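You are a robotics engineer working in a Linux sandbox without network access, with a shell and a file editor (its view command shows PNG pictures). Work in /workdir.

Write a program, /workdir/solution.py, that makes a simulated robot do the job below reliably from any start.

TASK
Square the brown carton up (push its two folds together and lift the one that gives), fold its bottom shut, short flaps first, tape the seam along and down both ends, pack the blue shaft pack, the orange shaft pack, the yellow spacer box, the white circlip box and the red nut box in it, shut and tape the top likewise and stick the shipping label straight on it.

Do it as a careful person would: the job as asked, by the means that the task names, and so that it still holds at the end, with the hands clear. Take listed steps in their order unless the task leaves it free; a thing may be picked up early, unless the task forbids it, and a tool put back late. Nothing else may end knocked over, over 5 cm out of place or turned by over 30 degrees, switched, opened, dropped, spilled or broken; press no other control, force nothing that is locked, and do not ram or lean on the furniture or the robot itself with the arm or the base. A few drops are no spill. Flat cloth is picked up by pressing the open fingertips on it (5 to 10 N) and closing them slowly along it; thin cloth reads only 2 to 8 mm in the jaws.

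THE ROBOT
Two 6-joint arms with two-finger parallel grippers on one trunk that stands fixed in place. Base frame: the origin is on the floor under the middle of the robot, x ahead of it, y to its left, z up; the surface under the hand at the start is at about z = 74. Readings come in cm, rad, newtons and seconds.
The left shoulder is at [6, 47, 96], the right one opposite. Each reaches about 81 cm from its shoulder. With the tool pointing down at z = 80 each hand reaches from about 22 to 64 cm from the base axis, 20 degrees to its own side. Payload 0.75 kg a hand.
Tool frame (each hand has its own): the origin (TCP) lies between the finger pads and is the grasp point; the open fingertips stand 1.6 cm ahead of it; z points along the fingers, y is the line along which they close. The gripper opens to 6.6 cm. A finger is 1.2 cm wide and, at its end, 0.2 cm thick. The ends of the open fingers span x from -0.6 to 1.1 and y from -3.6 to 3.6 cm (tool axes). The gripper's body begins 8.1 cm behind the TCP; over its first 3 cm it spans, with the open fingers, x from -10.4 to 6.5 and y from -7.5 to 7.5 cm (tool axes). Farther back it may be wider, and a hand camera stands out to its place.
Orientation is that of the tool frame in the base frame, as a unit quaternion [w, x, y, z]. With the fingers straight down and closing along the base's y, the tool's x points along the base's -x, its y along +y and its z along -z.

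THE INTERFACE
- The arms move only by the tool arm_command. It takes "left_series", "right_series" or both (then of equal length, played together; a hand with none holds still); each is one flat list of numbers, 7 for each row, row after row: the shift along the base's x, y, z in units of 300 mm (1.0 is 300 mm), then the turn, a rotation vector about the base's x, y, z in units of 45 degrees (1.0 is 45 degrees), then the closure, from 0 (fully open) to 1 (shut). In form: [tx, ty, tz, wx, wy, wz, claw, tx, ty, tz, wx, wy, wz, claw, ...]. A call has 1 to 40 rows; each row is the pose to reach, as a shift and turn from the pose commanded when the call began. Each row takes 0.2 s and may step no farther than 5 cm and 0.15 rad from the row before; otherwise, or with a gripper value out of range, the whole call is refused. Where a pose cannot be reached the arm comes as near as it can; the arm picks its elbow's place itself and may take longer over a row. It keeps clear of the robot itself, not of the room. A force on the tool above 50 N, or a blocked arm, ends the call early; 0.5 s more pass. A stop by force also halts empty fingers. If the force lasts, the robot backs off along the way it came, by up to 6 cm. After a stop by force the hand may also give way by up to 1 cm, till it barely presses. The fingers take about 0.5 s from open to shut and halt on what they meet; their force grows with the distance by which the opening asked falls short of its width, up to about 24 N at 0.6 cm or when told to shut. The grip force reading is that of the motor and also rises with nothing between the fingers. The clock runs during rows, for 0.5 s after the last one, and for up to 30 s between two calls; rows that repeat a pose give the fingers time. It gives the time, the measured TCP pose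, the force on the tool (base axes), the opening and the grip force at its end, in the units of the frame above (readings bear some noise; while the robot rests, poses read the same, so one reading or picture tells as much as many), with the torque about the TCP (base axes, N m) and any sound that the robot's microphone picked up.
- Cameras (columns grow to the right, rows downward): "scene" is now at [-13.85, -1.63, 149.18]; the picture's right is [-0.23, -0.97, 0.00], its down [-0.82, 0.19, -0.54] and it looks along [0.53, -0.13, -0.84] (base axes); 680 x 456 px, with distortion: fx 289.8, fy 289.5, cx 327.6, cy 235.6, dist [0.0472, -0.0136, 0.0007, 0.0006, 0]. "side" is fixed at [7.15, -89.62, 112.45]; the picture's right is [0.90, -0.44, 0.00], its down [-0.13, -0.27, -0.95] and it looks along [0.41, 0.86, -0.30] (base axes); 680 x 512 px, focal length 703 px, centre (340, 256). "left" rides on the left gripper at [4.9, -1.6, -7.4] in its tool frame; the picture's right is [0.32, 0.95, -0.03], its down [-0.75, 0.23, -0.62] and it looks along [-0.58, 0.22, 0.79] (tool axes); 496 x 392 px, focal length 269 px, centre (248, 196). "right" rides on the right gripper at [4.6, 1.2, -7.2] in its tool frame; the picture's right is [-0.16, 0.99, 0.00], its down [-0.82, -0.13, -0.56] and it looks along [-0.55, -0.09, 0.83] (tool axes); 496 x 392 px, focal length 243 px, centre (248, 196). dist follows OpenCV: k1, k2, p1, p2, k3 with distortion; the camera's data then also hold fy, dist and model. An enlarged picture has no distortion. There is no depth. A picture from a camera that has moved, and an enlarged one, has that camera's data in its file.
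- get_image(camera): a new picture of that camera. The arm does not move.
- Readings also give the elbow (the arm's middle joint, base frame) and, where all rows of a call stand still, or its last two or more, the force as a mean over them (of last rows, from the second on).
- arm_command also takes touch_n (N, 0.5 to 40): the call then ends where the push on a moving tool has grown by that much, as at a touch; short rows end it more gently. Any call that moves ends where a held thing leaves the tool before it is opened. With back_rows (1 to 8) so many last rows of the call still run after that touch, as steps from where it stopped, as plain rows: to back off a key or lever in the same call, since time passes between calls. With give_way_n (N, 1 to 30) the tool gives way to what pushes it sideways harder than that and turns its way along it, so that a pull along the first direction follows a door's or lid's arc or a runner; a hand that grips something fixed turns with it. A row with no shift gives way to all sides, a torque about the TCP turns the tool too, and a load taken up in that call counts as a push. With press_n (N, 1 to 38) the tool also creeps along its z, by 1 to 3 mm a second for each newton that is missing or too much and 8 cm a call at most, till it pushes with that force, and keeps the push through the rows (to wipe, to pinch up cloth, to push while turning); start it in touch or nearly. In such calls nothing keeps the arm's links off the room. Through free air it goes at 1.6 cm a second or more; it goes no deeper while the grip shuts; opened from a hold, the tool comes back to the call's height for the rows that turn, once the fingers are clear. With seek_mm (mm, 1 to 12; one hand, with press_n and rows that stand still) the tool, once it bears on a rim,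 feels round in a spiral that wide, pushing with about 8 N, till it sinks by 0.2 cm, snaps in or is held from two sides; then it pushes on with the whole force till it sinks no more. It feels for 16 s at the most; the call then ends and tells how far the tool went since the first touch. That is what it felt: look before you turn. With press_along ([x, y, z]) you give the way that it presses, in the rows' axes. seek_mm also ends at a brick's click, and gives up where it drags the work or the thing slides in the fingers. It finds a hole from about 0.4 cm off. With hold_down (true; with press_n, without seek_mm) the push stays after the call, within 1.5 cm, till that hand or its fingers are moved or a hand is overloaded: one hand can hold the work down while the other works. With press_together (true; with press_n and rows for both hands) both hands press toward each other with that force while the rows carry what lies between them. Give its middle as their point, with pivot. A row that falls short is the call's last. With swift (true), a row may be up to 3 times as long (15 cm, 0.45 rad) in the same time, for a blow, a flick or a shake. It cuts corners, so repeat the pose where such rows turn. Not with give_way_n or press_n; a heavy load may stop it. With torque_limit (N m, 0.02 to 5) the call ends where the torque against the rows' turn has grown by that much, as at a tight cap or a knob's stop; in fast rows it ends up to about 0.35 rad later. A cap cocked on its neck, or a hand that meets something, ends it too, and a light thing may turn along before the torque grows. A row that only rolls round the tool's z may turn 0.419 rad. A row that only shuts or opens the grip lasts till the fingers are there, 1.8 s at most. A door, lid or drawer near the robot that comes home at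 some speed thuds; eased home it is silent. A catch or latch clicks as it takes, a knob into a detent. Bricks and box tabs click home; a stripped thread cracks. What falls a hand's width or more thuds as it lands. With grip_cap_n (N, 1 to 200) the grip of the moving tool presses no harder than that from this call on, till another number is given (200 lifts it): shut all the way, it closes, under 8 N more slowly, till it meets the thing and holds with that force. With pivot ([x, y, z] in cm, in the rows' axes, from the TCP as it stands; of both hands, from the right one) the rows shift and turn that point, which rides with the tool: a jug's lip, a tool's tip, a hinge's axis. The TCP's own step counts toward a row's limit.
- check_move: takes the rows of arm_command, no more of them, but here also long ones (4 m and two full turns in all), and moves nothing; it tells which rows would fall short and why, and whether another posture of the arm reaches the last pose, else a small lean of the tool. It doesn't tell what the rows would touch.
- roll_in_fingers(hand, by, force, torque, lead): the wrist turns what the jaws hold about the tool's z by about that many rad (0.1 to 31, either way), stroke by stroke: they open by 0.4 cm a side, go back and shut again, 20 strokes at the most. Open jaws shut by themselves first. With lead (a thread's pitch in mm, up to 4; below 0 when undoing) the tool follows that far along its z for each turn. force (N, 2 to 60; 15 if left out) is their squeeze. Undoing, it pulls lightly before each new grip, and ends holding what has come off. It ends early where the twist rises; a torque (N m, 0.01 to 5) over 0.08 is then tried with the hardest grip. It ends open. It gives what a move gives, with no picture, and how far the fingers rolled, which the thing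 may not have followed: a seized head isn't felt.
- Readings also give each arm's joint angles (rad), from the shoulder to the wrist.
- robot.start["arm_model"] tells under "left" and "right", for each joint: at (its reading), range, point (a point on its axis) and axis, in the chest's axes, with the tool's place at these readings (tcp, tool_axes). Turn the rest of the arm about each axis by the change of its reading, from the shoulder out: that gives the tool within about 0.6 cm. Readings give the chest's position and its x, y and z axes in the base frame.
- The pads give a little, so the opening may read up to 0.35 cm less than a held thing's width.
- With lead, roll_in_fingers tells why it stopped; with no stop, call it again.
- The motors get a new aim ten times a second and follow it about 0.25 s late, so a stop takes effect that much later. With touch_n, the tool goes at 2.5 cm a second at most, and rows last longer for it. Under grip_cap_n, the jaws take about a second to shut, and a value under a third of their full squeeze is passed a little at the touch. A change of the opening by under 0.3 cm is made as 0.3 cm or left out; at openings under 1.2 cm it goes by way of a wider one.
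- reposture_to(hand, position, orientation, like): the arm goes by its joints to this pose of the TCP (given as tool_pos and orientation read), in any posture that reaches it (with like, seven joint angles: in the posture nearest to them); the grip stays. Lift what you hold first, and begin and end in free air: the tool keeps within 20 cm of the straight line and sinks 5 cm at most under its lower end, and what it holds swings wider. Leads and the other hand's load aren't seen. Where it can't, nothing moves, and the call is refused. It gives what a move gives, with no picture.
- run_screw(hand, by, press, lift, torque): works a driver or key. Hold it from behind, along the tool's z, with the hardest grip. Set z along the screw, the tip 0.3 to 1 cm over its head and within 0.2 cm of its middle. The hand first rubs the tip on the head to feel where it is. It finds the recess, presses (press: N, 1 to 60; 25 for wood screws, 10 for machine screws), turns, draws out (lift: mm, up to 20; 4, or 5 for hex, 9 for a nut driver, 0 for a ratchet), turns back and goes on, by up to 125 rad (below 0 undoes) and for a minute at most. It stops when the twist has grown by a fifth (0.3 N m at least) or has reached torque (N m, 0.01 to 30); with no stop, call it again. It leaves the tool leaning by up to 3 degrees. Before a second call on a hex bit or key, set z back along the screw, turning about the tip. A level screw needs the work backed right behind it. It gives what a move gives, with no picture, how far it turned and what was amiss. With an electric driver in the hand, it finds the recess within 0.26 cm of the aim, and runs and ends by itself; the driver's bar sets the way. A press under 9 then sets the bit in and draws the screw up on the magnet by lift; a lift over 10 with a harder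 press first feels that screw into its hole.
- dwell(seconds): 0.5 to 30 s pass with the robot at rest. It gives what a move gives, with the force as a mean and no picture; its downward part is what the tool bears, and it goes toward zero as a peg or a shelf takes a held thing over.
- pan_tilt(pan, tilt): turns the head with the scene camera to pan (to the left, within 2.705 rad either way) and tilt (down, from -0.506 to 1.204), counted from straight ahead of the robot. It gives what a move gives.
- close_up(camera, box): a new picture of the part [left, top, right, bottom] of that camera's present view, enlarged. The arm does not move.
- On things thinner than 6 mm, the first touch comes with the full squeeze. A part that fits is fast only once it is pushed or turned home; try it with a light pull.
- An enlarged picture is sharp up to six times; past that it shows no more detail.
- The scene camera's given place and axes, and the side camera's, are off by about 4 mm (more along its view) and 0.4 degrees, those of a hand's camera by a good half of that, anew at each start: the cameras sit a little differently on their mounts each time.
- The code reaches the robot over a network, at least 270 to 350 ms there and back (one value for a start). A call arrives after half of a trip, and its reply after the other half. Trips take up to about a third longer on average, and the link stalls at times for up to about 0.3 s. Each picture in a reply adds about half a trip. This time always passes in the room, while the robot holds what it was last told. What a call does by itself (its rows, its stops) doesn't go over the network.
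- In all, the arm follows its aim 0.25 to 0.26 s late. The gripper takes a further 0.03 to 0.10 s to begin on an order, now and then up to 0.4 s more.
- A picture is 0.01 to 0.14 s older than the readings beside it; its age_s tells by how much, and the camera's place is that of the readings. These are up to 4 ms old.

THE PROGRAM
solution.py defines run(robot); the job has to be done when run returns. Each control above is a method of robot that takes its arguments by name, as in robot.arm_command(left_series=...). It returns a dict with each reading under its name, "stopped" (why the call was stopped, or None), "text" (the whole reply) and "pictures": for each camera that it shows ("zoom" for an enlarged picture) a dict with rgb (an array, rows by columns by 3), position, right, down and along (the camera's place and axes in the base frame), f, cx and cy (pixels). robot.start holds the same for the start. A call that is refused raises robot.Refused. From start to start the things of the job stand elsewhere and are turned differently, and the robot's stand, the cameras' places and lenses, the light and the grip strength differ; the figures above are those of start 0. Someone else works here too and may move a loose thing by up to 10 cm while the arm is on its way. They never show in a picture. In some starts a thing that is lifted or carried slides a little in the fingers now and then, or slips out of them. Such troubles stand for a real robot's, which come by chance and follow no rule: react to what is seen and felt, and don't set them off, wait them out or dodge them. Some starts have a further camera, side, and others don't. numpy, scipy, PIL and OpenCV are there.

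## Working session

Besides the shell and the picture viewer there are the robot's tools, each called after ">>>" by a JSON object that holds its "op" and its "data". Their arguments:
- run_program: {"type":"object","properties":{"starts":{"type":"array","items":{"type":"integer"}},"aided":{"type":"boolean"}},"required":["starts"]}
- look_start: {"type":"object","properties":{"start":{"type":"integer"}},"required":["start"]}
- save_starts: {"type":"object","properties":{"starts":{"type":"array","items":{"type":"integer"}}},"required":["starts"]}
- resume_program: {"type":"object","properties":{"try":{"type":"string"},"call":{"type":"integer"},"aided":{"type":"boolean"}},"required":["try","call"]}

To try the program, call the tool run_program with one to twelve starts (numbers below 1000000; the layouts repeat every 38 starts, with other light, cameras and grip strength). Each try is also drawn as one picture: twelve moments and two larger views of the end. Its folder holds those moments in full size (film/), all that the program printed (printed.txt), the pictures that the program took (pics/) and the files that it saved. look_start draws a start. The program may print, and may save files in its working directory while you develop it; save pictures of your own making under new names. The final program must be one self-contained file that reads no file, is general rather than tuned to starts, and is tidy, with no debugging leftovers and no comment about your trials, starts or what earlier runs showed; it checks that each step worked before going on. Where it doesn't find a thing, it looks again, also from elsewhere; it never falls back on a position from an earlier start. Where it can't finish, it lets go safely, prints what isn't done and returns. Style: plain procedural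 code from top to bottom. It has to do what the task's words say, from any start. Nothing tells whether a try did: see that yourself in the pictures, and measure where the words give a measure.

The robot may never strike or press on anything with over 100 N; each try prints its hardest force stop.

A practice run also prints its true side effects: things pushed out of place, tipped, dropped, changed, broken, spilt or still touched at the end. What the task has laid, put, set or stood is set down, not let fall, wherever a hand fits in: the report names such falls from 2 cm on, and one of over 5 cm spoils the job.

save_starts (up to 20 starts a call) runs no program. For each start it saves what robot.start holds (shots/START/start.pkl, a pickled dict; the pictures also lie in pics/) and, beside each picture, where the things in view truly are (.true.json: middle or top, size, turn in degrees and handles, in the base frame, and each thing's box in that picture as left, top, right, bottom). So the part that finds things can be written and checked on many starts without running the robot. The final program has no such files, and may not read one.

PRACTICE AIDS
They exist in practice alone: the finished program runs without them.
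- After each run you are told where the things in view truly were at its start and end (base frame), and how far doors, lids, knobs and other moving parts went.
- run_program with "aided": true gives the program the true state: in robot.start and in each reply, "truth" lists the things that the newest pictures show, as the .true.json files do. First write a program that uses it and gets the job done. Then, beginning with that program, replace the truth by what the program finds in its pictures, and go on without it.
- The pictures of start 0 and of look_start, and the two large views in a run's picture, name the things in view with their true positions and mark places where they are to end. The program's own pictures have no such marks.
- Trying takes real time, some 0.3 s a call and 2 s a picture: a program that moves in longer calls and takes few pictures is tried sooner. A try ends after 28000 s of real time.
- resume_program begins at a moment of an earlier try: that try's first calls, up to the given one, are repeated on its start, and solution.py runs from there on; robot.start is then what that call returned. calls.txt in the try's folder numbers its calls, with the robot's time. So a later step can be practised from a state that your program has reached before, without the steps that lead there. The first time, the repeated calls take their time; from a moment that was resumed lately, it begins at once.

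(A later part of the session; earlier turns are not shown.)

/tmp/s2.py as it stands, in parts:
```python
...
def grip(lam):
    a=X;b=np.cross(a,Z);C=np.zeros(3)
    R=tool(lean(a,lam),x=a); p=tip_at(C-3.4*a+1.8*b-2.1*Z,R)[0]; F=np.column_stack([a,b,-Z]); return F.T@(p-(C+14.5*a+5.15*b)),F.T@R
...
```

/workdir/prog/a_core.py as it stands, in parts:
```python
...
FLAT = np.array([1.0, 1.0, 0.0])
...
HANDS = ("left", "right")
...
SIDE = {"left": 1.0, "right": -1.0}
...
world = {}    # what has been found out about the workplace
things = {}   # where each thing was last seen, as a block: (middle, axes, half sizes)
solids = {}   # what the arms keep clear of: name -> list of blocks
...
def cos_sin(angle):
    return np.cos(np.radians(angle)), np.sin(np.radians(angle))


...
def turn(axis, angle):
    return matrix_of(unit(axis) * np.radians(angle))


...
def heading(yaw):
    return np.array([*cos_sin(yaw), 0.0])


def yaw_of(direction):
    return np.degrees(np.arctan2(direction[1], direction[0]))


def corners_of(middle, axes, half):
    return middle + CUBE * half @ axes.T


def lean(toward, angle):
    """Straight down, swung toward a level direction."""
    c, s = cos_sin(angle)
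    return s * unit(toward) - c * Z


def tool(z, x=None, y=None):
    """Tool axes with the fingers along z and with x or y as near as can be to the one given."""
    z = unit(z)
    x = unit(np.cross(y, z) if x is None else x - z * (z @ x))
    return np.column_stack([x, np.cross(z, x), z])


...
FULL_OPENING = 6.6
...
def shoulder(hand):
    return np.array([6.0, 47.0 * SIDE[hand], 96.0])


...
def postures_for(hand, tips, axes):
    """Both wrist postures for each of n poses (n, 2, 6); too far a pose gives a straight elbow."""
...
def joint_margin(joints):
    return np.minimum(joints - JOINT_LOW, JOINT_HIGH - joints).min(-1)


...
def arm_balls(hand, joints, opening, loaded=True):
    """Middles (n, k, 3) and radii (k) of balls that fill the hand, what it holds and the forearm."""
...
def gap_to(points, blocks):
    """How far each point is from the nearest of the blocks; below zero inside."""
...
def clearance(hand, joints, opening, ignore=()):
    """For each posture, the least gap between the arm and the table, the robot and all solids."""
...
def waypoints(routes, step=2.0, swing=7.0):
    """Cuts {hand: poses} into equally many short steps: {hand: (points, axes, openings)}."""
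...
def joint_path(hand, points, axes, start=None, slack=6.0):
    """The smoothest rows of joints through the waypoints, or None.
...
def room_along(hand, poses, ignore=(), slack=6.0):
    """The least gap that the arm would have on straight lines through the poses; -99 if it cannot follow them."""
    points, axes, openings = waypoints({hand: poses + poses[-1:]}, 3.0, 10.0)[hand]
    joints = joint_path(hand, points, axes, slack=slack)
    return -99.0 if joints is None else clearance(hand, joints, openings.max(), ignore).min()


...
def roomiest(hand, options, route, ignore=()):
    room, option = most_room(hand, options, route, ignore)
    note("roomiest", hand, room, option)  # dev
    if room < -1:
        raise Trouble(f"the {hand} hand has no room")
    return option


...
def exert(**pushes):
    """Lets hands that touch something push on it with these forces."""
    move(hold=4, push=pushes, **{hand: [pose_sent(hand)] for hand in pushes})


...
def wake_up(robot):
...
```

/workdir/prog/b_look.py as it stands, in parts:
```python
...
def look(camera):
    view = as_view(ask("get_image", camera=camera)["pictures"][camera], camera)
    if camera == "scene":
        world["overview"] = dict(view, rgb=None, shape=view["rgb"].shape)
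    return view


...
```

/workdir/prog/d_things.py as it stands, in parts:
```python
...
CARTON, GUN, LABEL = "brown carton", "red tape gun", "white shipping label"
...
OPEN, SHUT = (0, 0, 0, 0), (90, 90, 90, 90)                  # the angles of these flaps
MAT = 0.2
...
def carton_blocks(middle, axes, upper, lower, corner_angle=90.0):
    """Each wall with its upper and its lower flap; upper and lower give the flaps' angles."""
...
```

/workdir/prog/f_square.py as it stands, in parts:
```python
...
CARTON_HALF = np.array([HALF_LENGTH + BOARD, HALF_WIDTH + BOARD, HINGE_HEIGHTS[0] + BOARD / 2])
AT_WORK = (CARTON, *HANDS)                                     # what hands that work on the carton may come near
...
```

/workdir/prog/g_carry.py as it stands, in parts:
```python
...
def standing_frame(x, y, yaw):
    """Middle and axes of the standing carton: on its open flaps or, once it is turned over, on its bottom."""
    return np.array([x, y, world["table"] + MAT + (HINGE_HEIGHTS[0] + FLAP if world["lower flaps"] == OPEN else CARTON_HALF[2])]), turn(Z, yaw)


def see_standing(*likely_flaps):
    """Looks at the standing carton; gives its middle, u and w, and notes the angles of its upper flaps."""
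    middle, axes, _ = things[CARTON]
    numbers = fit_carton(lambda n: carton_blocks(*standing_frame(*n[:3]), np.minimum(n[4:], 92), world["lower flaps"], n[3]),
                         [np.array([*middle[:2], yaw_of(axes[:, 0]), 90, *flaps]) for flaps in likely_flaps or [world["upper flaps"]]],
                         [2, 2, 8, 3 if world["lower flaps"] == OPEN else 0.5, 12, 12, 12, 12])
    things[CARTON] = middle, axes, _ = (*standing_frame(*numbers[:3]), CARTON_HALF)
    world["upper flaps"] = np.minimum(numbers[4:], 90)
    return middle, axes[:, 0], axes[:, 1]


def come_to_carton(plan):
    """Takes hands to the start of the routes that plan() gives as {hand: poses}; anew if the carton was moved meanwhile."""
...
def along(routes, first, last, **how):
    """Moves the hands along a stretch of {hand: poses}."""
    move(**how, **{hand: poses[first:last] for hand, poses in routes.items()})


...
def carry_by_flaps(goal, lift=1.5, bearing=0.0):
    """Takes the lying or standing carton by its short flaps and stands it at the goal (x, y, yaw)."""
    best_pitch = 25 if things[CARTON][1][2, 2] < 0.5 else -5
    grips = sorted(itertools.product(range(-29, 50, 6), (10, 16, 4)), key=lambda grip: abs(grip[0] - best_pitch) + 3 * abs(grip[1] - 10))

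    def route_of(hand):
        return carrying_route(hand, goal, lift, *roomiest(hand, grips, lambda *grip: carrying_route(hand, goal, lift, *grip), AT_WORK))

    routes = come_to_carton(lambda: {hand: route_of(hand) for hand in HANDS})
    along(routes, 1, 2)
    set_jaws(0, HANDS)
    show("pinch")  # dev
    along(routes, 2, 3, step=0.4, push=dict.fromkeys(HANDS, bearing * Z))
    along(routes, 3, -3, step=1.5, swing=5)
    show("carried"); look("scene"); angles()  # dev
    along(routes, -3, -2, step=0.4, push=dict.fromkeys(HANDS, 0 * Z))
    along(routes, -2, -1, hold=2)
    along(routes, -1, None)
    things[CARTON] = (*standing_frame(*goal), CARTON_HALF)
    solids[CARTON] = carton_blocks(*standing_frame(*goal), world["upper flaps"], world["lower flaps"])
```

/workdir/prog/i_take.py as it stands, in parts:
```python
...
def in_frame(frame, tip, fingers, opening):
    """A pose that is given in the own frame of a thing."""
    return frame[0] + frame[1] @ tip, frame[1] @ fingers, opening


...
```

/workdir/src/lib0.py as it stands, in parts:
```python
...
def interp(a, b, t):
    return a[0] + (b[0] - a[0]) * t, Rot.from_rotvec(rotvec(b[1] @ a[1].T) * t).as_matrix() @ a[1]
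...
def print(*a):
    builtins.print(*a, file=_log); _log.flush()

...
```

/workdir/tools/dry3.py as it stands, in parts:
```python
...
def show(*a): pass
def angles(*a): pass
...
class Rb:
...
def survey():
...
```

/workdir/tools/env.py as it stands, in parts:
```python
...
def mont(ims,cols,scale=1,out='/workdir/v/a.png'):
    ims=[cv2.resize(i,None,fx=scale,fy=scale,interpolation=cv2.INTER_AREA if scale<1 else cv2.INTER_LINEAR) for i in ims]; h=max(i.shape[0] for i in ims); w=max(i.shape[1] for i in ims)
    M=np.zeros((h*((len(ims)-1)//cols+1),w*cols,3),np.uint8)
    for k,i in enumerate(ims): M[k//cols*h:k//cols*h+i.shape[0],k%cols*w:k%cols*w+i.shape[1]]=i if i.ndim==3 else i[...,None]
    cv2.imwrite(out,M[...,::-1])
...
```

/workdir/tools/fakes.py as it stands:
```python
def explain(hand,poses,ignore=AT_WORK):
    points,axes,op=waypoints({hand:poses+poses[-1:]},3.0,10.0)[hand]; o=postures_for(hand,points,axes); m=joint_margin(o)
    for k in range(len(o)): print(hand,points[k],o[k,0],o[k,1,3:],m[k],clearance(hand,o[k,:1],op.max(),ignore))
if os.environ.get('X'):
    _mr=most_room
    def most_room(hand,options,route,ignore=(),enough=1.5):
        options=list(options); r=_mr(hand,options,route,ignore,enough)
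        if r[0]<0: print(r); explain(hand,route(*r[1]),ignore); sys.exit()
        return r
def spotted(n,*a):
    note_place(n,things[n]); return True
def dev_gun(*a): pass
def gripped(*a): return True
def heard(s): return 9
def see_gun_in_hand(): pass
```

View /workdir/v/a.png

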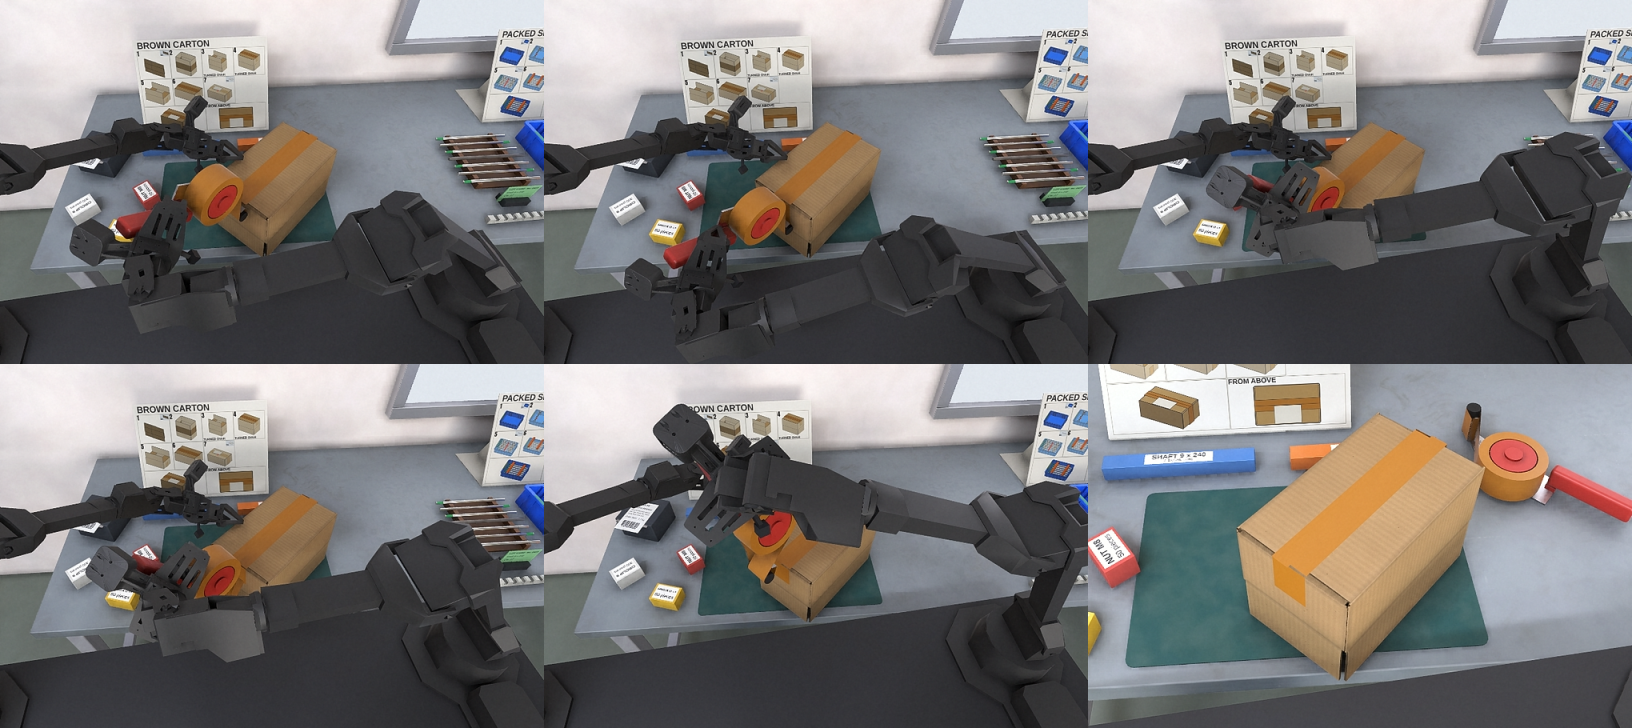

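```bash
cd /workdir; cat exp/e44.py; sed -n '/def splay/,$p' src/steps.py; cat exp/e49.py exp/e50.py
```

```text
def run(robot):
    begin(robot); M,u=S['M'],S['u']; w=np.cross(Z,u); G["dryframe"]=(M,u,w)
    M,u,w=see(); z0=M[2]-13.1; y0=np.degrees(np.arctan2(u[0],-u[1]))
    def hold(h,A,yaw,dip,roll,out=0):
        u=rot(Z,yaw)@-Y; i=SG[h]*u; R=rot(u,roll+(20 if h=='left' else 0))@tool(lean(i,90-dip),x=Z)
        return tip_at(A-i*(13.9+out+0.6*abs(cs(dip)[1])),R,0)
    def both(l,**kw): go(**{h:[hold(h,*x) for x in l] for h in HANDS},**kw)
    def carry(l):
        u=rot(Z,l[-1][1])@-Y; both(l,step=1.5,turn=0.1,opts=dict(push={h:SG[h]*u*18 for h in HANDS})); image('scene'); a=l[-1]; c=S['truth']['brown carton']; Q=rot(u,a[3]); w1=Q@np.cross(Z,u)
        slip=np.array([u,w1,Q@Z])@(np.array(c['centre'])+8.2*w1-1.5*Q@Z-a[0])
        print(a[2:],c['n']==S['n'],'slip',slip,'defl',[float(((pose(h)[0]-want(h))@u).round(2)) for h in HANDS],'F',[float((force(h)@u).round(1)) for h in HANDS])
    A=M+2.5*Z; B=np.array([39,-15,A[2]])
    for h in HANDS: P=[hold(h,*x) for x in [(A+14*Z,y0,-40,180,3),(A,y0,-15,180),(B,30,-15,180),(B+12*Z,30,-30,180,3)]]; swing(h,P[0],branch(h,P))
    both([(A,y0,-15,180,2),(A,y0,-15,180)]); lean_on(**{h:SG[h]*u*18 for h in HANDS}); carry([(A+Z,y0,-15,180),(B+Z,30,-15,180),(B,30,-15,180)]); lean_on(left=0*Z,right=0*Z); both([(B,30,-15,180,3),(B+12*Z,30,-30,180,3)])
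    G["dryframe"]=(B-2.5*Z,rot(Z,30)@-Y,rot(Z,30)@X)
    M,u,w=see(); y0=np.degrees(np.arctan2(u[0],-u[1])); ckpt()
    A=M-1.5*Z; C=np.array([41,-15,z0+5.3+1.5]); L=[]
    for r in range(0,181,10):
        c,s=cs(r); p=A+(C-A)*r/180; p[2]=z0+min(2.5+(11.6 if c>0 else 6.8)*abs(c)+20*s,21)
        L.append((p+3*s*Y,y0+(25-y0)*r/180-10*s,17*c,r))
    for h in HANDS: P=[hold(h,*x) for x in [(A+14*Z,y0,25,0,3),(A,y0,17,0)]+L]; swing(h,P[0],branch(h,P))
    both([(A,y0,17,0,2),(A,y0,17,0)],step=1.5); lean_on(**{h:SG[h]*u*18 for h in HANDS}); image('side'); ckpt()
    for k in range(0,19,4): carry(L[k:k+4]); image('side')
    carry([(C,25,-17,180)])
    lean_on(left=0*Z,right=0*Z); both([(C+Z,25,-25,180,2)],step=1); go(**{h:(want(h)+17*Z,) for h in HANDS}); M,u,w=see(); ckpt()
def splay(deg=42):
    M,u,w=see()
    def both(f,l,**kw): go(**{h:[f(h,*x) for x in l] for h in HANDS},**kw)
    def short(h,ang,up=0):
        o=-SG[h]*u; c,s=cs(ang); return tip_at(M+13.2*o+(4.7+up)*Z+6*(c*Z+s*o),tool(lean(-o,10),x=-w),1)
    both(short,[(-25,5),(-25,)]); both(short,[(a,) for a in (0,15,30,deg)],step=1,hold=1); see(); both(short,[(0,),(-15,5)]); M,u,w=see()
    def long(h,ang,up=0):
        o=SG[h]*w; c,s=cs(ang); return tip_at(M+7.6*o+(5.1+up)*Z+6*(c*Z+s*o),tool(lean(SG[h]*u+0.3*w,38),x=-SG[h]*u),1)
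    for h in HANDS: P=[long(h,-20,6),long(h,deg)]; swing(h,P[0],branch(h,P))
    both(long,[(-20,)]); both(long,[(a,) for a in (0,15,30,deg)],step=1,hold=1); see(); image('side'); both(long,[(0,),(0,6)])
    go(**{h:(want(h)-SG[h]*u*22+6*Z,) for h in HANDS}); see()
def pack(name,uu,ww,floor):
    M,u,w=see(); t=S['truth'][name]; C=np.array(t['centre']); a0=rot(Z,t['yaw'])@X; L,W,H=t['size']; opts=[]
    for h in HANDS:
        d=unit((C-shoulder(h))*[1,1,0])
        for a in (a0,-a0):
            b=np.cross(Z,a); b=b*np.sign(b@d)
            for ga in (0,10,20,30):
                for be in range(0,31,5):
                    R=rot(np.cross(-Z,b),be)@tool(lean(a,ga),x=-a)
                    g=tip_at(C+(H/2-1.6)*Z+0.7*cs(be)[1]*b,R)
                    if reach_ok(h,*g[:2]): opts.append((1.5*be+ga-5*a@d+np.linalg.norm(C-shoulder(h))/10,h,ga,be,a,b,g))
    _,h,ga,be,a,b,(p,R,_)=min(opts,key=lambda o:o[0]); print(name,h,ga,be); i=SG[h]*u
    gp=max(min(ga,15),0) if L>15 else (20 if uu*SG[h]>0 else -10 if uu*SG[h]<0 else 5)
    tl=np.degrees(np.arcsin(ww/9.7))
    while True:
        Rp=rot(np.cross(-Z,w),tl)@tool(lean(i,gp),x=-i); pp=tip_at(M+uu*u+ww*w+(floor+H-1.6+0.3)*Z,Rp)[0]
        if reach_ok(h,pp,Rp): break
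        gp+=2
    for gu in range(max(gp,10),60,3):
        Ru=tool(lean(i,gu),x=-i); pu=tip_at(M+uu*0.5*u+(13.1+H+1)*Z,Ru)[0]
        if reach_ok(h,pu,Ru): break
    print('place lean',gp,gu)
    op=claw_for(min(W+2.4,6.6)); back=-unit((C-shoulder(h))*[1,1,0]); lo=p.copy(); p=p-0.4*Z
    while np.linalg.norm((lo-R[:,2]*WRIST-shoulder(h))[:2])>52: lo=lo+0.5*unit(back-X)
    hi=lo+(pu[2]-p[2])*Z; load={h:(6 if L>15 else 0)*Z}
    while not reach_ok(h,hi,R): hi=hi+back
    P=[(hi,R,op),(p-4*R[:,2],R),(p,R),(hi,R),(pu,Ru),(pp,Rp)]; swing(h,P[0],branch(h,P))
    go(**{h:P[1:3]},step=2,hold=1); image(h); go(**{h:(None,None,1)},hold=5,opts=dict(grip_cap_n=20 if L>15 else 12)); show('grip',[h]); image(h); thing(name)
    go(**{h:(lo,)},step=1.5); go(**{h:[(lo+4*Z,),(hi,)]},step=2,opts=dict(push=load)); image(h); show('up',[h]); thing(name); go(**{h:(pu,Ru)},step=2); image('side'); image(h); thing(name)
    go(**{h:[(pp+5*Z-ww*w*0.3,Rp),(pp,Rp)]},step=1.2,hold=1,opts=dict(push={h:load[h]*0.5})); show('down',[h]); image(h); thing(name); image('side'); see()
    go(**{h:(None,None,claw_for(W+1))},hold=2,opts=dict(push={h:0*Z})); go(**{h:[(pp+5*Z-ww*w*0.3,Rp),(pu,Ru),(pu-20*i,Ru)]},step=2); image('scene'); thing(name); ckpt(name)
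def lab(tag):
    for k,t in S['truth'].items():
        if 'label' in k and 'feeder' not in k and t['n']==S['n']: print(S['n'],tag,{a:b for a,b in t.items() if a not in('box','n')})
def run(robot):
    begin(robot); M,u=S['M'],S['u']; w=np.cross(Z,u); G["dryframe"]=(M,u,w); h='left'
    t=S['truth']['shipping label']; C=np.array(t['centre']); a=rot(Z,t['yaw'])@Y; E=C-5.7*a; print(t, S['truth']['label feeder'])
    zoom('side',E,7)
    R=tool(lean(a,65),y=Z); p=tip_at(E+1.6*a,R)[0]
    P=[(p-4*a+14*Z,R,0.6),(p-4*a,R),(p,R),(p+12*Z,R)]; swing(h,P[0],branch(h,P))
    go(left=P[1:3],step=1.5,hold=1); show('',[h]); zoom('side',E,7); image(h); lab('at')
    go(left=(None,None,1),hold=4); show('',[h]); zoom('side',E,7); lab('pinch'); ckpt()
    for d in (-a+Z,-2*a+3*Z,-4*a+6*Z,-6*a+12*Z):
        go(left=(p+d,),step=0.7); show('',[h]); zoom('side',C+d/2,10); lab('lift')
    image(h); ckpt()
def lab(tag):
    M,u=S['M'],S['u']; w=np.cross(Z,u)
    for k,t in S['truth'].items():
        if 'label' in k and 'feeder' not in k and t['n']==S['n']: print(S['n'],tag,np.array([u,w,Z])@(t['centre']-M),t['yaw'],t['tilt'],t['foot_top_z']-M[2],'carton',S['truth']['brown carton']['centre'],S['truth']['brown carton']['yaw'])
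def run(robot):
    begin(robot); M,u=S['M'],S['u']; w=np.cross(Z,u); G["dryframe"]=(M,u,w); h='left'; T=M+5.35*Z
    zoom('side',[78,-12,80],12)
    def L(uu,z,dip,claw=1): return tip_at(T+uu*u+3*w+z*Z,tool(lean(u,90-dip),y=Z),claw)
    def Rr(uu,z,claw=0.4,ww=3): return tip_at(T+uu*u+ww*w+z*Z,tool(lean(-u,30),x=u),claw)
    def pic(t): zoom('side',T+3*w,11); lab(t)
    swing(h,L(-3,12,40)); pic('above')
    go(left=L(-3,7,45),step=1); pic('touch')
    go(left=L(-3.6,4,45),step=0.7); pic('4')
    go(left=L(-3.6,2,45),step=0.7); pic('2'); ckpt()
    P=[Rr(9,12),Rr(4.3,0)]; swing('right',P[0],branch('right',P)); go(right=[Rr(4.6,2),Rr(4.3,0.2)],step=1.5); lean_on(right=-8*Z); show(); pic('press')
    go(left=L(-3.6,2,45,0.75),hold=3); pic('open')
    go(left=L(-6.5,3.5,45,0.75),step=0.5); pic('back')
    go(left=L(-12,8,45,0.75),step=1); pic('away'); lean_on(right=0*Z); go(right=Rr(8,10)); pic('free'); zoom('scene',T,16); ckpt()
```

```bash
cd /workdir && cat > prog/k_flip.py <<'E'
# ------------------------------------------------------------------ turning the carton over

CARTON_BALANCE = -1.5 * Z


def on_end_wall(hand, frame, twist, tilt, out=0.0, up=0.0):
    """The pose in which both pads of a hand bear on the end wall on its side."""
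    half_turn = turn(Z, 180 * (hand == "left"))
    tip = CARTON_BALANCE + (CARTON_HALF[0] + 0.6 * abs(cos_sin(tilt)[1]) + out) * X
    return in_frame((frame[0] + up * Z, frame[1] @ half_turn), tip, turn(X, twist) @ tool(lean(-X, 90 - tilt), x=Z), FULL_OPENING)


def turning_route(hand, goal, way, twist, first_tilt, last_tilt):
    """Poses that come at an end wall, carry the carton to the goal, roll it over there and leave it."""
    middle, axes, _ = things[CARTON]
    start = np.array([*middle[:2], yaw_of(axes[:, 0])])
    poses = [on_end_wall(hand, (middle, axes), twist, first_tilt, out, up) for out, up in ((2.5, 6), (2, 0), (0, 0), (0, 2.5))]
    for t, roll in [(t, 0) for t in np.linspace(0.2, 1, 5)] + [(1, roll) for roll in range(10, 181, 10)]:
        (x, y, yaw), (c, s) = start + t * (goal - start), cos_sin(roll)
        rolled = turn(Z, yaw) @ turn(X, way * roll)
        frame = np.array([x, y, world["table"] + min(2.7 + (11.6 * c if c > 0 else -6.85 * c) + 20 * s, 21)]) - rolled @ CARTON_BALANCE, rolled
        poses.append(on_end_wall(hand, frame, twist, np.interp(c, [-1, 1], [last_tilt, first_tilt])))
    frame = standing_frame(*goal)[0] * FLAT + (world["table"] + MAT + CARTON_HALF[2]) * Z, rolled
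    return poses + [on_end_wall(hand, frame, twist, last_tilt, out, up) for out, up in ((0, 0), (2.5, 0.3), (3, 8))]
E
cat > /tmp/fl.py <<'E'
def job(robot):
    wake_up(robot); survey(); solids.clear()
    for W in ((37.5,-15,-52.5),(39,-16,-50)):
      things[CARTON]=(*standing_frame(*W),CARTON_HALF)
      for goal in ((35,-2,-90),(40,-12,-70)):
        for way in (1,-1):
            for h in HANDS:
                print(W,goal,way,h[0],' '.join('%3.0f'%v if (v:=room_along(h,turning_route(h,np.array(goal),way,tw,17,-17),AT_WORK))>-99 else '  -' for tw in range(-80,81,10)))
E
python3 tools/dry3.py /tmp/fl.py 20
```

```text
(37.5, -15, -52.5) (35, -2, -90) 1 l  -3  -3  -3  -3  -3  -3   -   -   -   -   -   -   -   -   -   -   -
(37.5, -15, -52.5) (35, -2, -90) 1 r   -   -   -   -   3   3   3   4   4   -   -   -   -   -   1   0   -
(37.5, -15, -52.5) (35, -2, -90) -1 l   -   -   -   -   -   -   -   -   -   -  -4  -4  -4  -4  -4  -4  -3
(37.5, -15, -52.5) (35, -2, -90) -1 r   -   -   -   -   -   -   -   -   -   -   -   3   3   2   1   0  -0
(37.5, -15, -52.5) (40, -12, -70) 1 l  -3  -3  -3  -3  -3  -3  -3   -   -   -   -   -   -   -   -   -   -
(37.5, -15, -52.5) (40, -12, -70) 1 r   -   -   -   -   3   3   3   4   4   4   3   -   -   -   1   0   -
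(37.5, -15, -52.5) (40, -12, -70) -1 l   -   -   -   -   -   -   -   -   -   -  -4  -4  -4  -4  -4  -4  -3
(37.5, -15, -52.5) (40, -12, -70) -1 r   -   -   -   -   -   -   -   -   -   -   -   -   -   2   1   0  -0
(39, -16, -50) (35, -2, -90) 1 l  -3  -3  -3  -3  -3  -3   -   -   -   -   -   -   -   -   -   -   -
(39, -16, -50) (35, -2, -90) 1 r   -   -   -   -   -   -   3   4   4   -   -   -   -   -   -   -   -
(39, -16, -50) (35, -2, -90) -1 l   -   -   -   -   -   -   -   -   -   -  -4  -4  -4  -4  -4  -4  -3
(39, -16, -50) (35, -2, -90) -1 r   -   -   -   -   -   -   -   -   -   -   -   3   3   2   1   0  -0
(39, -16, -50) (40, -12, -70) 1 l  -3  -3  -3  -3  -3  -3  -2   -   -   -   -   -   -   -   -   -   -
(39, -16, -50) (40, -12, -70) 1 r   -   -   -   -   -   -   3   4   4   4   3   -   -   -   -   -   -
(39, -16, -50) (40, -12, -70) -1 l   -   -   -   -   -   -   -   -   -   -  -4  -4  -4  -4  -4  -4  -3
(39, -16, -50) (40, -12, -70) -1 r   -   -   -   -   -   -   -   -   -   -   -   -   -   2   1   0  -0
20 ok 8 5 1.2
```

```bash
cd /workdir && cat >> tools/fakes.py <<'E'
def worst(hand,poses,ignore=AT_WORK):
    p,a,op=waypoints({hand:poses+poses[-1:]},3.0,10.0)[hand]; j=joint_path(hand,p,a)
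    if j is None:
        o=postures_for(hand,p,a); m=joint_margin(o).max(1); k=m.argmin(); return 'unreach %d/%d'%(k,len(m)),o[k,0].round(2),round(m[k],2)
    c=clearance(hand,j,op.max(),ignore); k=c.argmin(); P,r=arm_balls(hand,j[k:k+1],op.max()); P=P[0]
    g={n:gap_to(P,b)-r for n,b in solids.items() if n not in ignore}; g['plat']=np.hypot(np.maximum(P[:,0]-18,0),np.maximum(P[:,2]-83.5,0))-1.2-r
    if 'table' not in ignore: g['table']=P[:,2]-world['table']-r
    n=min(g,key=lambda n:g[n].min()); return '%.1f at %d/%d'%(c[k],k,len(c)),n,int(g[n].argmin()),round(float(g[n].min()),1)
E
cat > /tmp/fl.py <<'E'
def job(robot):
    wake_up(robot); survey(); solids.clear()
    things[CARTON]=(*standing_frame(37.5,-15,-52.5),CARTON_HALF)
    for way in (1,-1):
        for tw in range(-120,121,15): print(way,tw,worst('left',turning_route('left',np.array((35,-2,-90)),way,tw,17,-17)))
E
python3 tools/dry3.py /tmp/fl.py 20
```

```text
1 -120 ('-4.7 at 3/58', 'plat', 22, -4.7)
1 -105 ('-4.3 at 4/58', 'plat', 22, -4.3)
1 -90 ('-2.7 at 3/58', 'plat', 22, -2.7)
1 -75 ('-2.5 at 2/58', 'plat', 15, -2.5)
1 -60 ('-2.5 at 2/58', 'plat', 11, -2.5)
1 -45 ('-2.5 at 3/58', 'plat', 11, -2.5)
1 -30 ('-2.5 at 3/58', 'plat', 11, -2.5)
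1 -15 ('unreach 9/58', array([ 1.01,  0.41,  2.31,  3.03,  0.86, -0.23]), np.float64(0.14))
1 0 ('unreach 8/58', array([1.05, 0.42, 2.26, 3.06, 0.82, 0.04]), np.float64(-0.01))
1 15 ('unreach 6/58', array([ 1.17,  0.47,  2.16, -3.  ,  0.78,  0.2 ]), np.float64(0.11))
1 30 ('unreach 0/58', array([ 1.22,  0.36,  2.2 , -2.93,  0.75,  0.42]), np.float64(0.33))
1 45 ('unreach 52/58', array([ 0.4 ,  0.78,  1.98,  1.67,  1.31, -1.94]), np.float64(0.44))
1 60 ('unreach 52/58', array([ 0.39,  0.83,  1.92,  1.64,  1.38, -1.69]), np.float64(0.39))
1 75 ('unreach 52/58', array([ 0.39,  0.89,  1.87,  1.64,  1.46, -1.44]), np.float64(0.33))
1 90 ('unreach 52/58', array([ 0.38,  0.94,  1.84,  1.65,  1.54, -1.21]), np.float64(0.28))
1 105 ('unreach 52/58', array([ 0.39,  0.99,  1.82,  1.69,  1.61, -0.99]), np.float64(0.23))
1 120 ('unreach 52/58', array([ 0.39,  1.04,  1.81,  1.74,  1.67, -0.77]), np.float64(0.18))
-1 -120 ('unreach 12/58', array([ 0.84,  0.71,  2.34,  2.87,  1.63, -2.05]), np.float64(0.2))
-1 -105 ('unreach 52/58', array([0.56, 0.94, 2.23, 2.42, 1.67, 1.3 ]), np.float64(0.28))
-1 -90 ('unreach 52/58', array([0.57, 0.87, 2.27, 2.44, 1.58, 1.57]), np.float64(0.35))
-1 -75 ('unreach 52/58', array([0.56, 0.81, 2.3 , 2.42, 1.47, 1.84]), np.float64(0.41))
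-1 -60 ('unreach 52/58', array([0.55, 0.75, 2.3 , 2.37, 1.36, 2.14]), np.float64(0.47))
-1 -45 ('unreach 52/58', array([0.53, 0.7 , 2.29, 2.29, 1.27, 2.45]), np.float64(0.52))
-1 -30 ('unreach 11/58', array([ 0.87,  0.4 ,  2.37,  2.8 ,  0.97, -0.42]), np.float64(0.33))
-1 -15 ('unreach 9/58', array([ 1.01,  0.41,  2.31,  3.03,  0.86, -0.23]), np.float64(0.14))
-1 0 ('unreach 8/58', array([1.05, 0.42, 2.26, 3.06, 0.82, 0.04]), np.float64(-0.01))
-1 15 ('unreach 6/58', array([ 1.17,  0.47,  2.16, -3.  ,  0.78,  0.2 ]), np.float64(0.11))
-1 30 ('-4.2 at 2/58', 'plat', 18, -4.2)
-1 45 ('-4.2 at 3/58', 'plat', 18, -4.2)
-1 60 ('-4.2 at 3/58', 'plat', 18, -4.2)
-1 75 ('-3.5 at 4/58', 'plat', 18, -3.5)
-1 90 ('-2.2 at 4/58', 'plat', 18, -2.2)
-1 105 ('-2.7 at 3/58', 'plat', 22, -2.7)
-1 120 ('-3.2 at 3/58', 'plat', 22, -3.2)
20 ok 8 5 0.3
```

```bash
cd /workdir && cat > /tmp/fl.py <<'E'
def job(robot):
    global CARTON_BALANCE
    wake_up(robot); survey(); solids.clear(); world['table']=73.2
    for W in ((37.5,-15,-52.5),(35,-2,-90)):
     things[CARTON]=(*standing_frame(*W),CARTON_HALF)
     for z in (-1.5,0)[:2 if W[1]<-5 else 1]:
      CARTON_BALANCE=z*Z
      for way in (1,-1):
        for h in HANDS:
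          for t0 in (20,-20)[:1+(h=='left' and W[1]<-5)]:
            print(W[2],z,way,h[0],t0,' '.join('%2.0f'%v if (v:=room_along(h,turning_route(h,np.array((35,-2,-90)),way,tw,t0,-19),AT_WORK))>-99 else ' -' for tw in range(-110,111,10)))
E
python3 tools/dry3.py /tmp/fl.py 20
```

```text
-52.5 -1.5 1 l 20 -5 -4 -3 -3 -3 -3 -3 -3 -3  -  -  -  -  -  -  -  - -4 -4 -3 -3 -3 -3
-52.5 -1.5 1 l -20 -2 -1 -1 -2 -2 -2 -3 -4 -5 -5  -  -  -  -  -  -  -  -  -  -  -  -  -
-52.5 -1.5 1 r 20  -  -  -  -  -  -  -  -  4  4  4  4  -  -  -  -  -  1  0 -0  -  -  -
-52.5 -1.5 -1 l 20  -  -  -  -  -  -  -  -  -  -  -  -  - -4 -4 -4 -4 -4 -4 -3 -3 -3 -3
-52.5 -1.5 -1 l -20 -2 -1 -1 -2 -2 -2  -  -  -  -  -  -  -  -  - -5 -5 -5 -5 -4 -3 -3 -3
-52.5 -1.5 -1 r 20  -  -  -  -  -  -  -  -  -  -  -  -  -  -  4  3  2  1  0 -0 -1 -1 -2
-52.5 0 1 l 20 -4 -3 -3 -3 -3 -3 -3 -2 -2  -  -  -  -  -  -  -  - -3 -3 -2 -2 -3 -4
-52.5 0 1 l -20 -4 -3 -2 -2 -2 -2 -3 -4 -5 -5  -  -  -  -  -  -  -  -  -  -  -  -  -
-52.5 0 1 r 20  -  -  -  -  -  -  -  -  2  2  2  3  -  -  -  -  - -0 -1 -2  -  -  -
-52.5 0 -1 l 20  -  -  -  -  -  -  -  -  -  -  -  -  - -4 -4 -4 -4 -3 -3 -2 -2 -3 -4
-52.5 0 -1 l -20 -4 -3 -2 -2 -2 -2  -  -  -  -  -  -  -  -  - -5 -5 -5 -4 -4 -3 -3 -4
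-52.5 0 -1 r 20  -  -  -  -  -  -  -  -  -  -  -  -  -  -  2  2  1 -0 -1 -2 -2 -3 -4
-90 -1.5 1 l 20 -2 -1 -1 -0  0  1  2  3  -  -  -  4  4  4  4  3  2  1  0 -0 -1 -1 -2
-90 -1.5 1 r 20 -2 -1 -1 -0  0  1  2  3  4  4  4  4  -  -  -  3  2  1  0 -0 -1 -1 -2
-90 -1.5 -1 l 20 -2 -1 -1 -0  0  1  2  3  4  -  4  4  4  4  4  3  2  1  0 -0 -1 -1 -2
-90 -1.5 -1 r 20 -2 -1 -1 -0  0  1  2  3  4  4  4  4  4  -  4  3  2  1  0 -0 -1 -1 -2
20 ok 8 5 1.6
```

```bash
cd /workdir && cat > prog/k_flip.py <<'E'
# ------------------------------------------------------------------ turning the carton over

def on_end_wall(hand, frame, height, twist, tilt, out=0.0, up=0.0):
    """The pose in which both pads of a hand bear on the end wall on its side."""
    half_turn = turn(Z, 180 * (hand == "left"))
    tip = [CARTON_HALF[0] + 0.6 * abs(cos_sin(tilt)[1]) + out, 0, height]
    return in_frame((frame[0] + up * Z, frame[1] @ half_turn), tip, turn(X, twist) @ tool(lean(-X, 90 - tilt), x=Z), FULL_OPENING)


def squeezing_route(hand, goal, way, twist, tilt):
    """Poses that come at an end wall, carry the carton to the goal and leave it. With a way of 1 or -1 they roll it over."""
    middle, axes, _ = things[CARTON]
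    start, height = np.array([*middle[:2], yaw_of(axes[:, 0])]), -1.5 if way else 2.5
    poses = [on_end_wall(hand, (middle, axes), height, twist, tilt, out, up) for out, up in ((2.5, 6), (2, 0), (0, 0))]
    for t, lift in [(t, 2.5 if way else 0.8) for t in np.linspace(0, 1, 19)] + [(1, 0)]:
        (place, level), (c, s) = standing_frame(*(start + t * (goal - start))), cos_sin(180 * t * abs(way))
        rolled = level @ turn(X, 180 * t * way)
        above_mat = (place[2] - world["table"] - MAT + height) * c if c > 0 else (height - CARTON_HALF[2]) * c
        frame = place * FLAT + (world["table"] + MAT + min(above_mat + lift + 20 * s, 21)) * Z - height * rolled[:, 2], rolled
        poses.append(on_end_wall(hand, frame, height, twist, tilt * c))
    return poses + [on_end_wall(hand, frame, height, twist, tilt * c, out, up) for out, up in ((2.5, 0.3), (3, 7))]


def carry_by_ends(goal, way=0):
    """Takes the standing carton between both hands and stands it at the goal; with a way of 1 or -1, the other way up."""
    grips = sorted(itertools.product(range(-180, 180, 10), (17, -17)), key=lambda grip: -grip[1] * cos_sin(grip[0])[0])

    def route_of(hand):
        return squeezing_route(hand, goal, way, *roomiest(hand, grips, lambda *grip: squeezing_route(hand, goal, way, *grip), AT_WORK))

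    def squeeze(yaw):
        return {hand: 18 * SIDE[hand] * heading(yaw) for hand in HANDS}

    routes = come_to_carton(lambda: {hand: route_of(hand) for hand in HANDS})
    along(routes, 1, 2)
    along(routes, 2, 3, step=0.5)
    exert(**squeeze(yaw_of(things[CARTON][1][:, 0])))
    show("squeeze")  # dev
    along(routes, 3, 4, step=0.6)
    along(routes, 4, -3, step=1.5, swing=5, push=squeeze(goal[2]))
    show("carried"); look("scene"); angles()  # dev
    along(routes, -3, -2, step=0.4, hold=1)
    exert(left=0 * Z, right=0 * Z)
    along(routes, -2, None, step=1.2)
    if way:
        world.update({"lower flaps": world["upper flaps"], "upper flaps": world["lower flaps"]})
    note_standing(goal)
E
python3 - <<'E'
s=open('/workdir/prog/g_carry.py').read()
s=s.replace('''    things[CARTON] = (*standing_frame(*goal), CARTON_HALF)
    solids[CARTON] = carton_blocks(*standing_frame(*goal), world["upper flaps"], world["lower flaps"])
''','''    note_standing(goal)
''').replace('''def see_standing(''','''def note_standing(place):
    things[CARTON] = (*standing_frame(*place), CARTON_HALF)
    solids[CARTON] = carton_blocks(*standing_frame(*place), world["upper flaps"], world["lower flaps"])


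def see_standing(''',1).replace("inward","splay")
open('/workdir/prog/g_carry.py','w').write(s)
E
cat > /tmp/fl.py <<'E'
def job(robot):
    wake_up(robot); survey(); solids.clear(); world['table']=73.2; P=np.array((35,-2,-90)); W=np.array((37.5,-15,-52.5))
    for low,a,b,way in ((OPEN,W,P,0),(OPEN,W+[1.5,-1,3],P,0),(OPEN,P,P,1),(OPEN,P,P,-1),(SHUT,P,W,0)):
        world['lower flaps']=low; note_standing(a)
        for h in HANDS:
          for t0 in (17,-17):
            print(way,h[0],'%3d'%t0,' '.join('%2.0f'%min(v,9) if (v:=room_along(h,squeezing_route(h,b,way,tw,t0),AT_WORK))>-99 else ' -' for tw in range(-180,180,10)))
E
python3 tools/dry3.py /tmp/fl.py 20
```

```text
0 l  17 -5 -5 -5 -5 -4 -3 -2 -1 -2 -3 -2 -2 -2 -1 -1  -  -  -  -  - -3 -3 -3 -2 -1 -0  0  1  0 -1 -2 -3 -4 -5 -5 -5
0 l -17  2  2  2  2  2  2  2  2  2  1  0 -1 -2 -3 -4 -5  -  -  -  - -5 -5 -4 -4 -4 -3 -2 -3 -2 -2 -2 -1  0  1  2  2
0 r  17  -  -  -  -  -  -  -  -  -  -  -  -  -  -  -  8  8  8  8  8  8  8  8  7  7  8  7  7  7  7  7  7  7  7  6  -
0 r -17  9  9  -  -  -  -  7  7  5  3  1  1  2  3  3  2  1  -  -  -  -  -  -  -  -  -  -  -  -  -  -  -  -  9  9  9
0 l  17 -5 -5 -5 -5 -4 -3 -2 -1 -1 -2 -2 -2 -2 -1 -1  -  -  -  -  -  - -3 -3 -2 -1 -0  0  1  0 -1 -2 -3 -4 -5 -5 -5
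0 l -17  2  2  2  2  2  2  2  2  2  1  0 -1 -2 -3 -4 -5  -  -  -  -  - -5 -4 -4 -4 -3 -2 -2 -2 -2 -2 -1  0  1  2  2
0 r  17  -  -  -  -  -  -  -  -  -  -  -  -  -  -  -  -  -  8  8  8  8  8  8  7  7  8  7  7  7  7  7  7  7  7  -  -
0 r -17  9  9  -  -  -  -  -  7  5  3  1  1  2  3  3  -  -  -  -  -  -  -  -  -  -  -  -  -  -  -  -  -  -  -  -  9
1 l  17  -  -  -  -  - -4 -2 -2 -1 -1 -0  0  1  2  3  -  -  -  4  4  3  3  3  2  1  0 -0 -1 -1 -2 -2 -4 -6 -7  -  -
1 l -17 -1 -1 -1 -0  0  1  1  0 -0 -1 -1 -2 -2 -2 -2 -2  -  -  - -4 -3 -2 -2 -2 -2 -2 -1 -1 -0  0  1  1  0  -  -  -
1 r  17  -  - -8 -7 -6 -4 -2 -2 -1 -1 -0  0  1  2  3  3  3  4  4  -  -  -  3  2  1  0 -0 -1 -1 -2 -2  -  -  -  -  -
1 r -17 -1  -  -  -  0  1  1  0 -0 -1 -1 -2 -2 -2 -2 -2 -3 -4  -  -  - -2 -2 -2 -2 -2 -1 -1 -0  0  1  1  0 -0 -1 -1
-1 l  17 -9 -9 -8 -7 -6 -4 -2 -2 -1 -1 -0  0  1  2  3  3  -  4  4  4  3  3  3  2  1  0 -0 -1 -1 -2 -2 -4 -6 -7 -8  -
-1 l -17 -1 -1 -1 -0  0  1  1  0 -0 -1 -1 -2 -2 -2 -2 -2 -3  -  -  -  -  -  - -2 -2 -2 -1 -1 -0  0  1  1  0 -0  - -1
-1 r  17  -  -  - -7 -6 -4 -2 -2 -1 -1 -0  0  1  2  3  3  3  4  4  4  -  3  3  2  1  0 -0 -1 -1 -2 -2 -4 -6 -7 -8 -9
-1 r -17 -1 -1  - -0  0  1  1  0 -0 -1 -1 -2 -2 -2  -  -  -  -  -  - -3 -2 -2 -2 -2 -2 -1 -1 -0  0  1  1  0 -0 -1 -1
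0 l  17  -  -  -  -  - -6 -5 -5 -5 -5 -5 -5 -4 -4 -4 -4  -  -  -  - -4 -4 -4 -4 -4 -4 -4 -4 -4 -4 -5 -6 -6 -6 -6  -
0 l -17 -3 -2 -2 -2 -2 -3 -3 -3 -3 -3 -3 -4 -5 -6 -6 -6 -7  -  -  -  -  -  - -6 -6 -5 -5 -5 -5 -5 -4 -4 -3 -3 -3 -3
0 r  17  -  -  -  -  -  -  -  -  -  -  -  -  -  -  -  -  0  0 -0  0  0  1  1  2  2  1  1  0 -0 -1  -  -  -  -  -  -
0 r -17  5  -  -  -  4  3  2  1  0  0 -0 -1  -  -  -  -  -  -  -  -  -  -  -  -  -  -  -  -  -  -  -  -  -  -  4  5
20 ok 8 5 2.6
```

```bash
cd /workdir && sed -i 's/world.update({"lower flaps": world\["upper flaps"\], "upper flaps": world\["lower flaps"\]})/world.update({"lower flaps": SHUT, "upper flaps": OPEN})/' prog/k_flip.py && cat > /tmp/map.py <<'E'
IMS=[]
def job(robot):
    wake_up(robot); survey(); im=np.full((190,330,3),255,np.uint8); k=2.5
    def px(p): return np.int32(np.c_[(55-p[:,1])*k,(84-p[:,0])*k])
    def poly(b,c,t=-1):
        h=cv2.convexHull(px(corners_of(*b)))
        cv2.fillConvexPoly(im,h,c) if t<0 else cv2.polylines(im,[h],True,c,1)
    col={'blue':(0,80,255),'orange':(255,140,0),'yellow':(220,200,0),'white':(150,150,150),'red':(230,0,0),'brown':(220,190,150)}
    for n in [CARTON]+[n for n in things if n!=CARTON]:
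        for b in solids[n]: poly(b,(40,40,40) if n==LABEL else col[n.split()[0]])
    for P in ((35,-2,-90),(37.5,-15,-52.5)): poly((*standing_frame(*P),CARTON_HALF),(0,150,0),1)
    for h in HANDS: cv2.circle(im,px(shoulder(h)[None])[0].tolist(),int(62*k),(200,200,255),1)
    cv2.putText(im,str(Rb.s),(3,185),0,0.6,(0,0,0),2); cv2.rectangle(im,(0,0),(329,189),(0,0,0),1); IMS.append(im)
    if Rb.s==37: mont(IMS,6)
E
python3 tools/dry3.py /tmp/map.py all | grep -v ok
```

```text
(no output)
```

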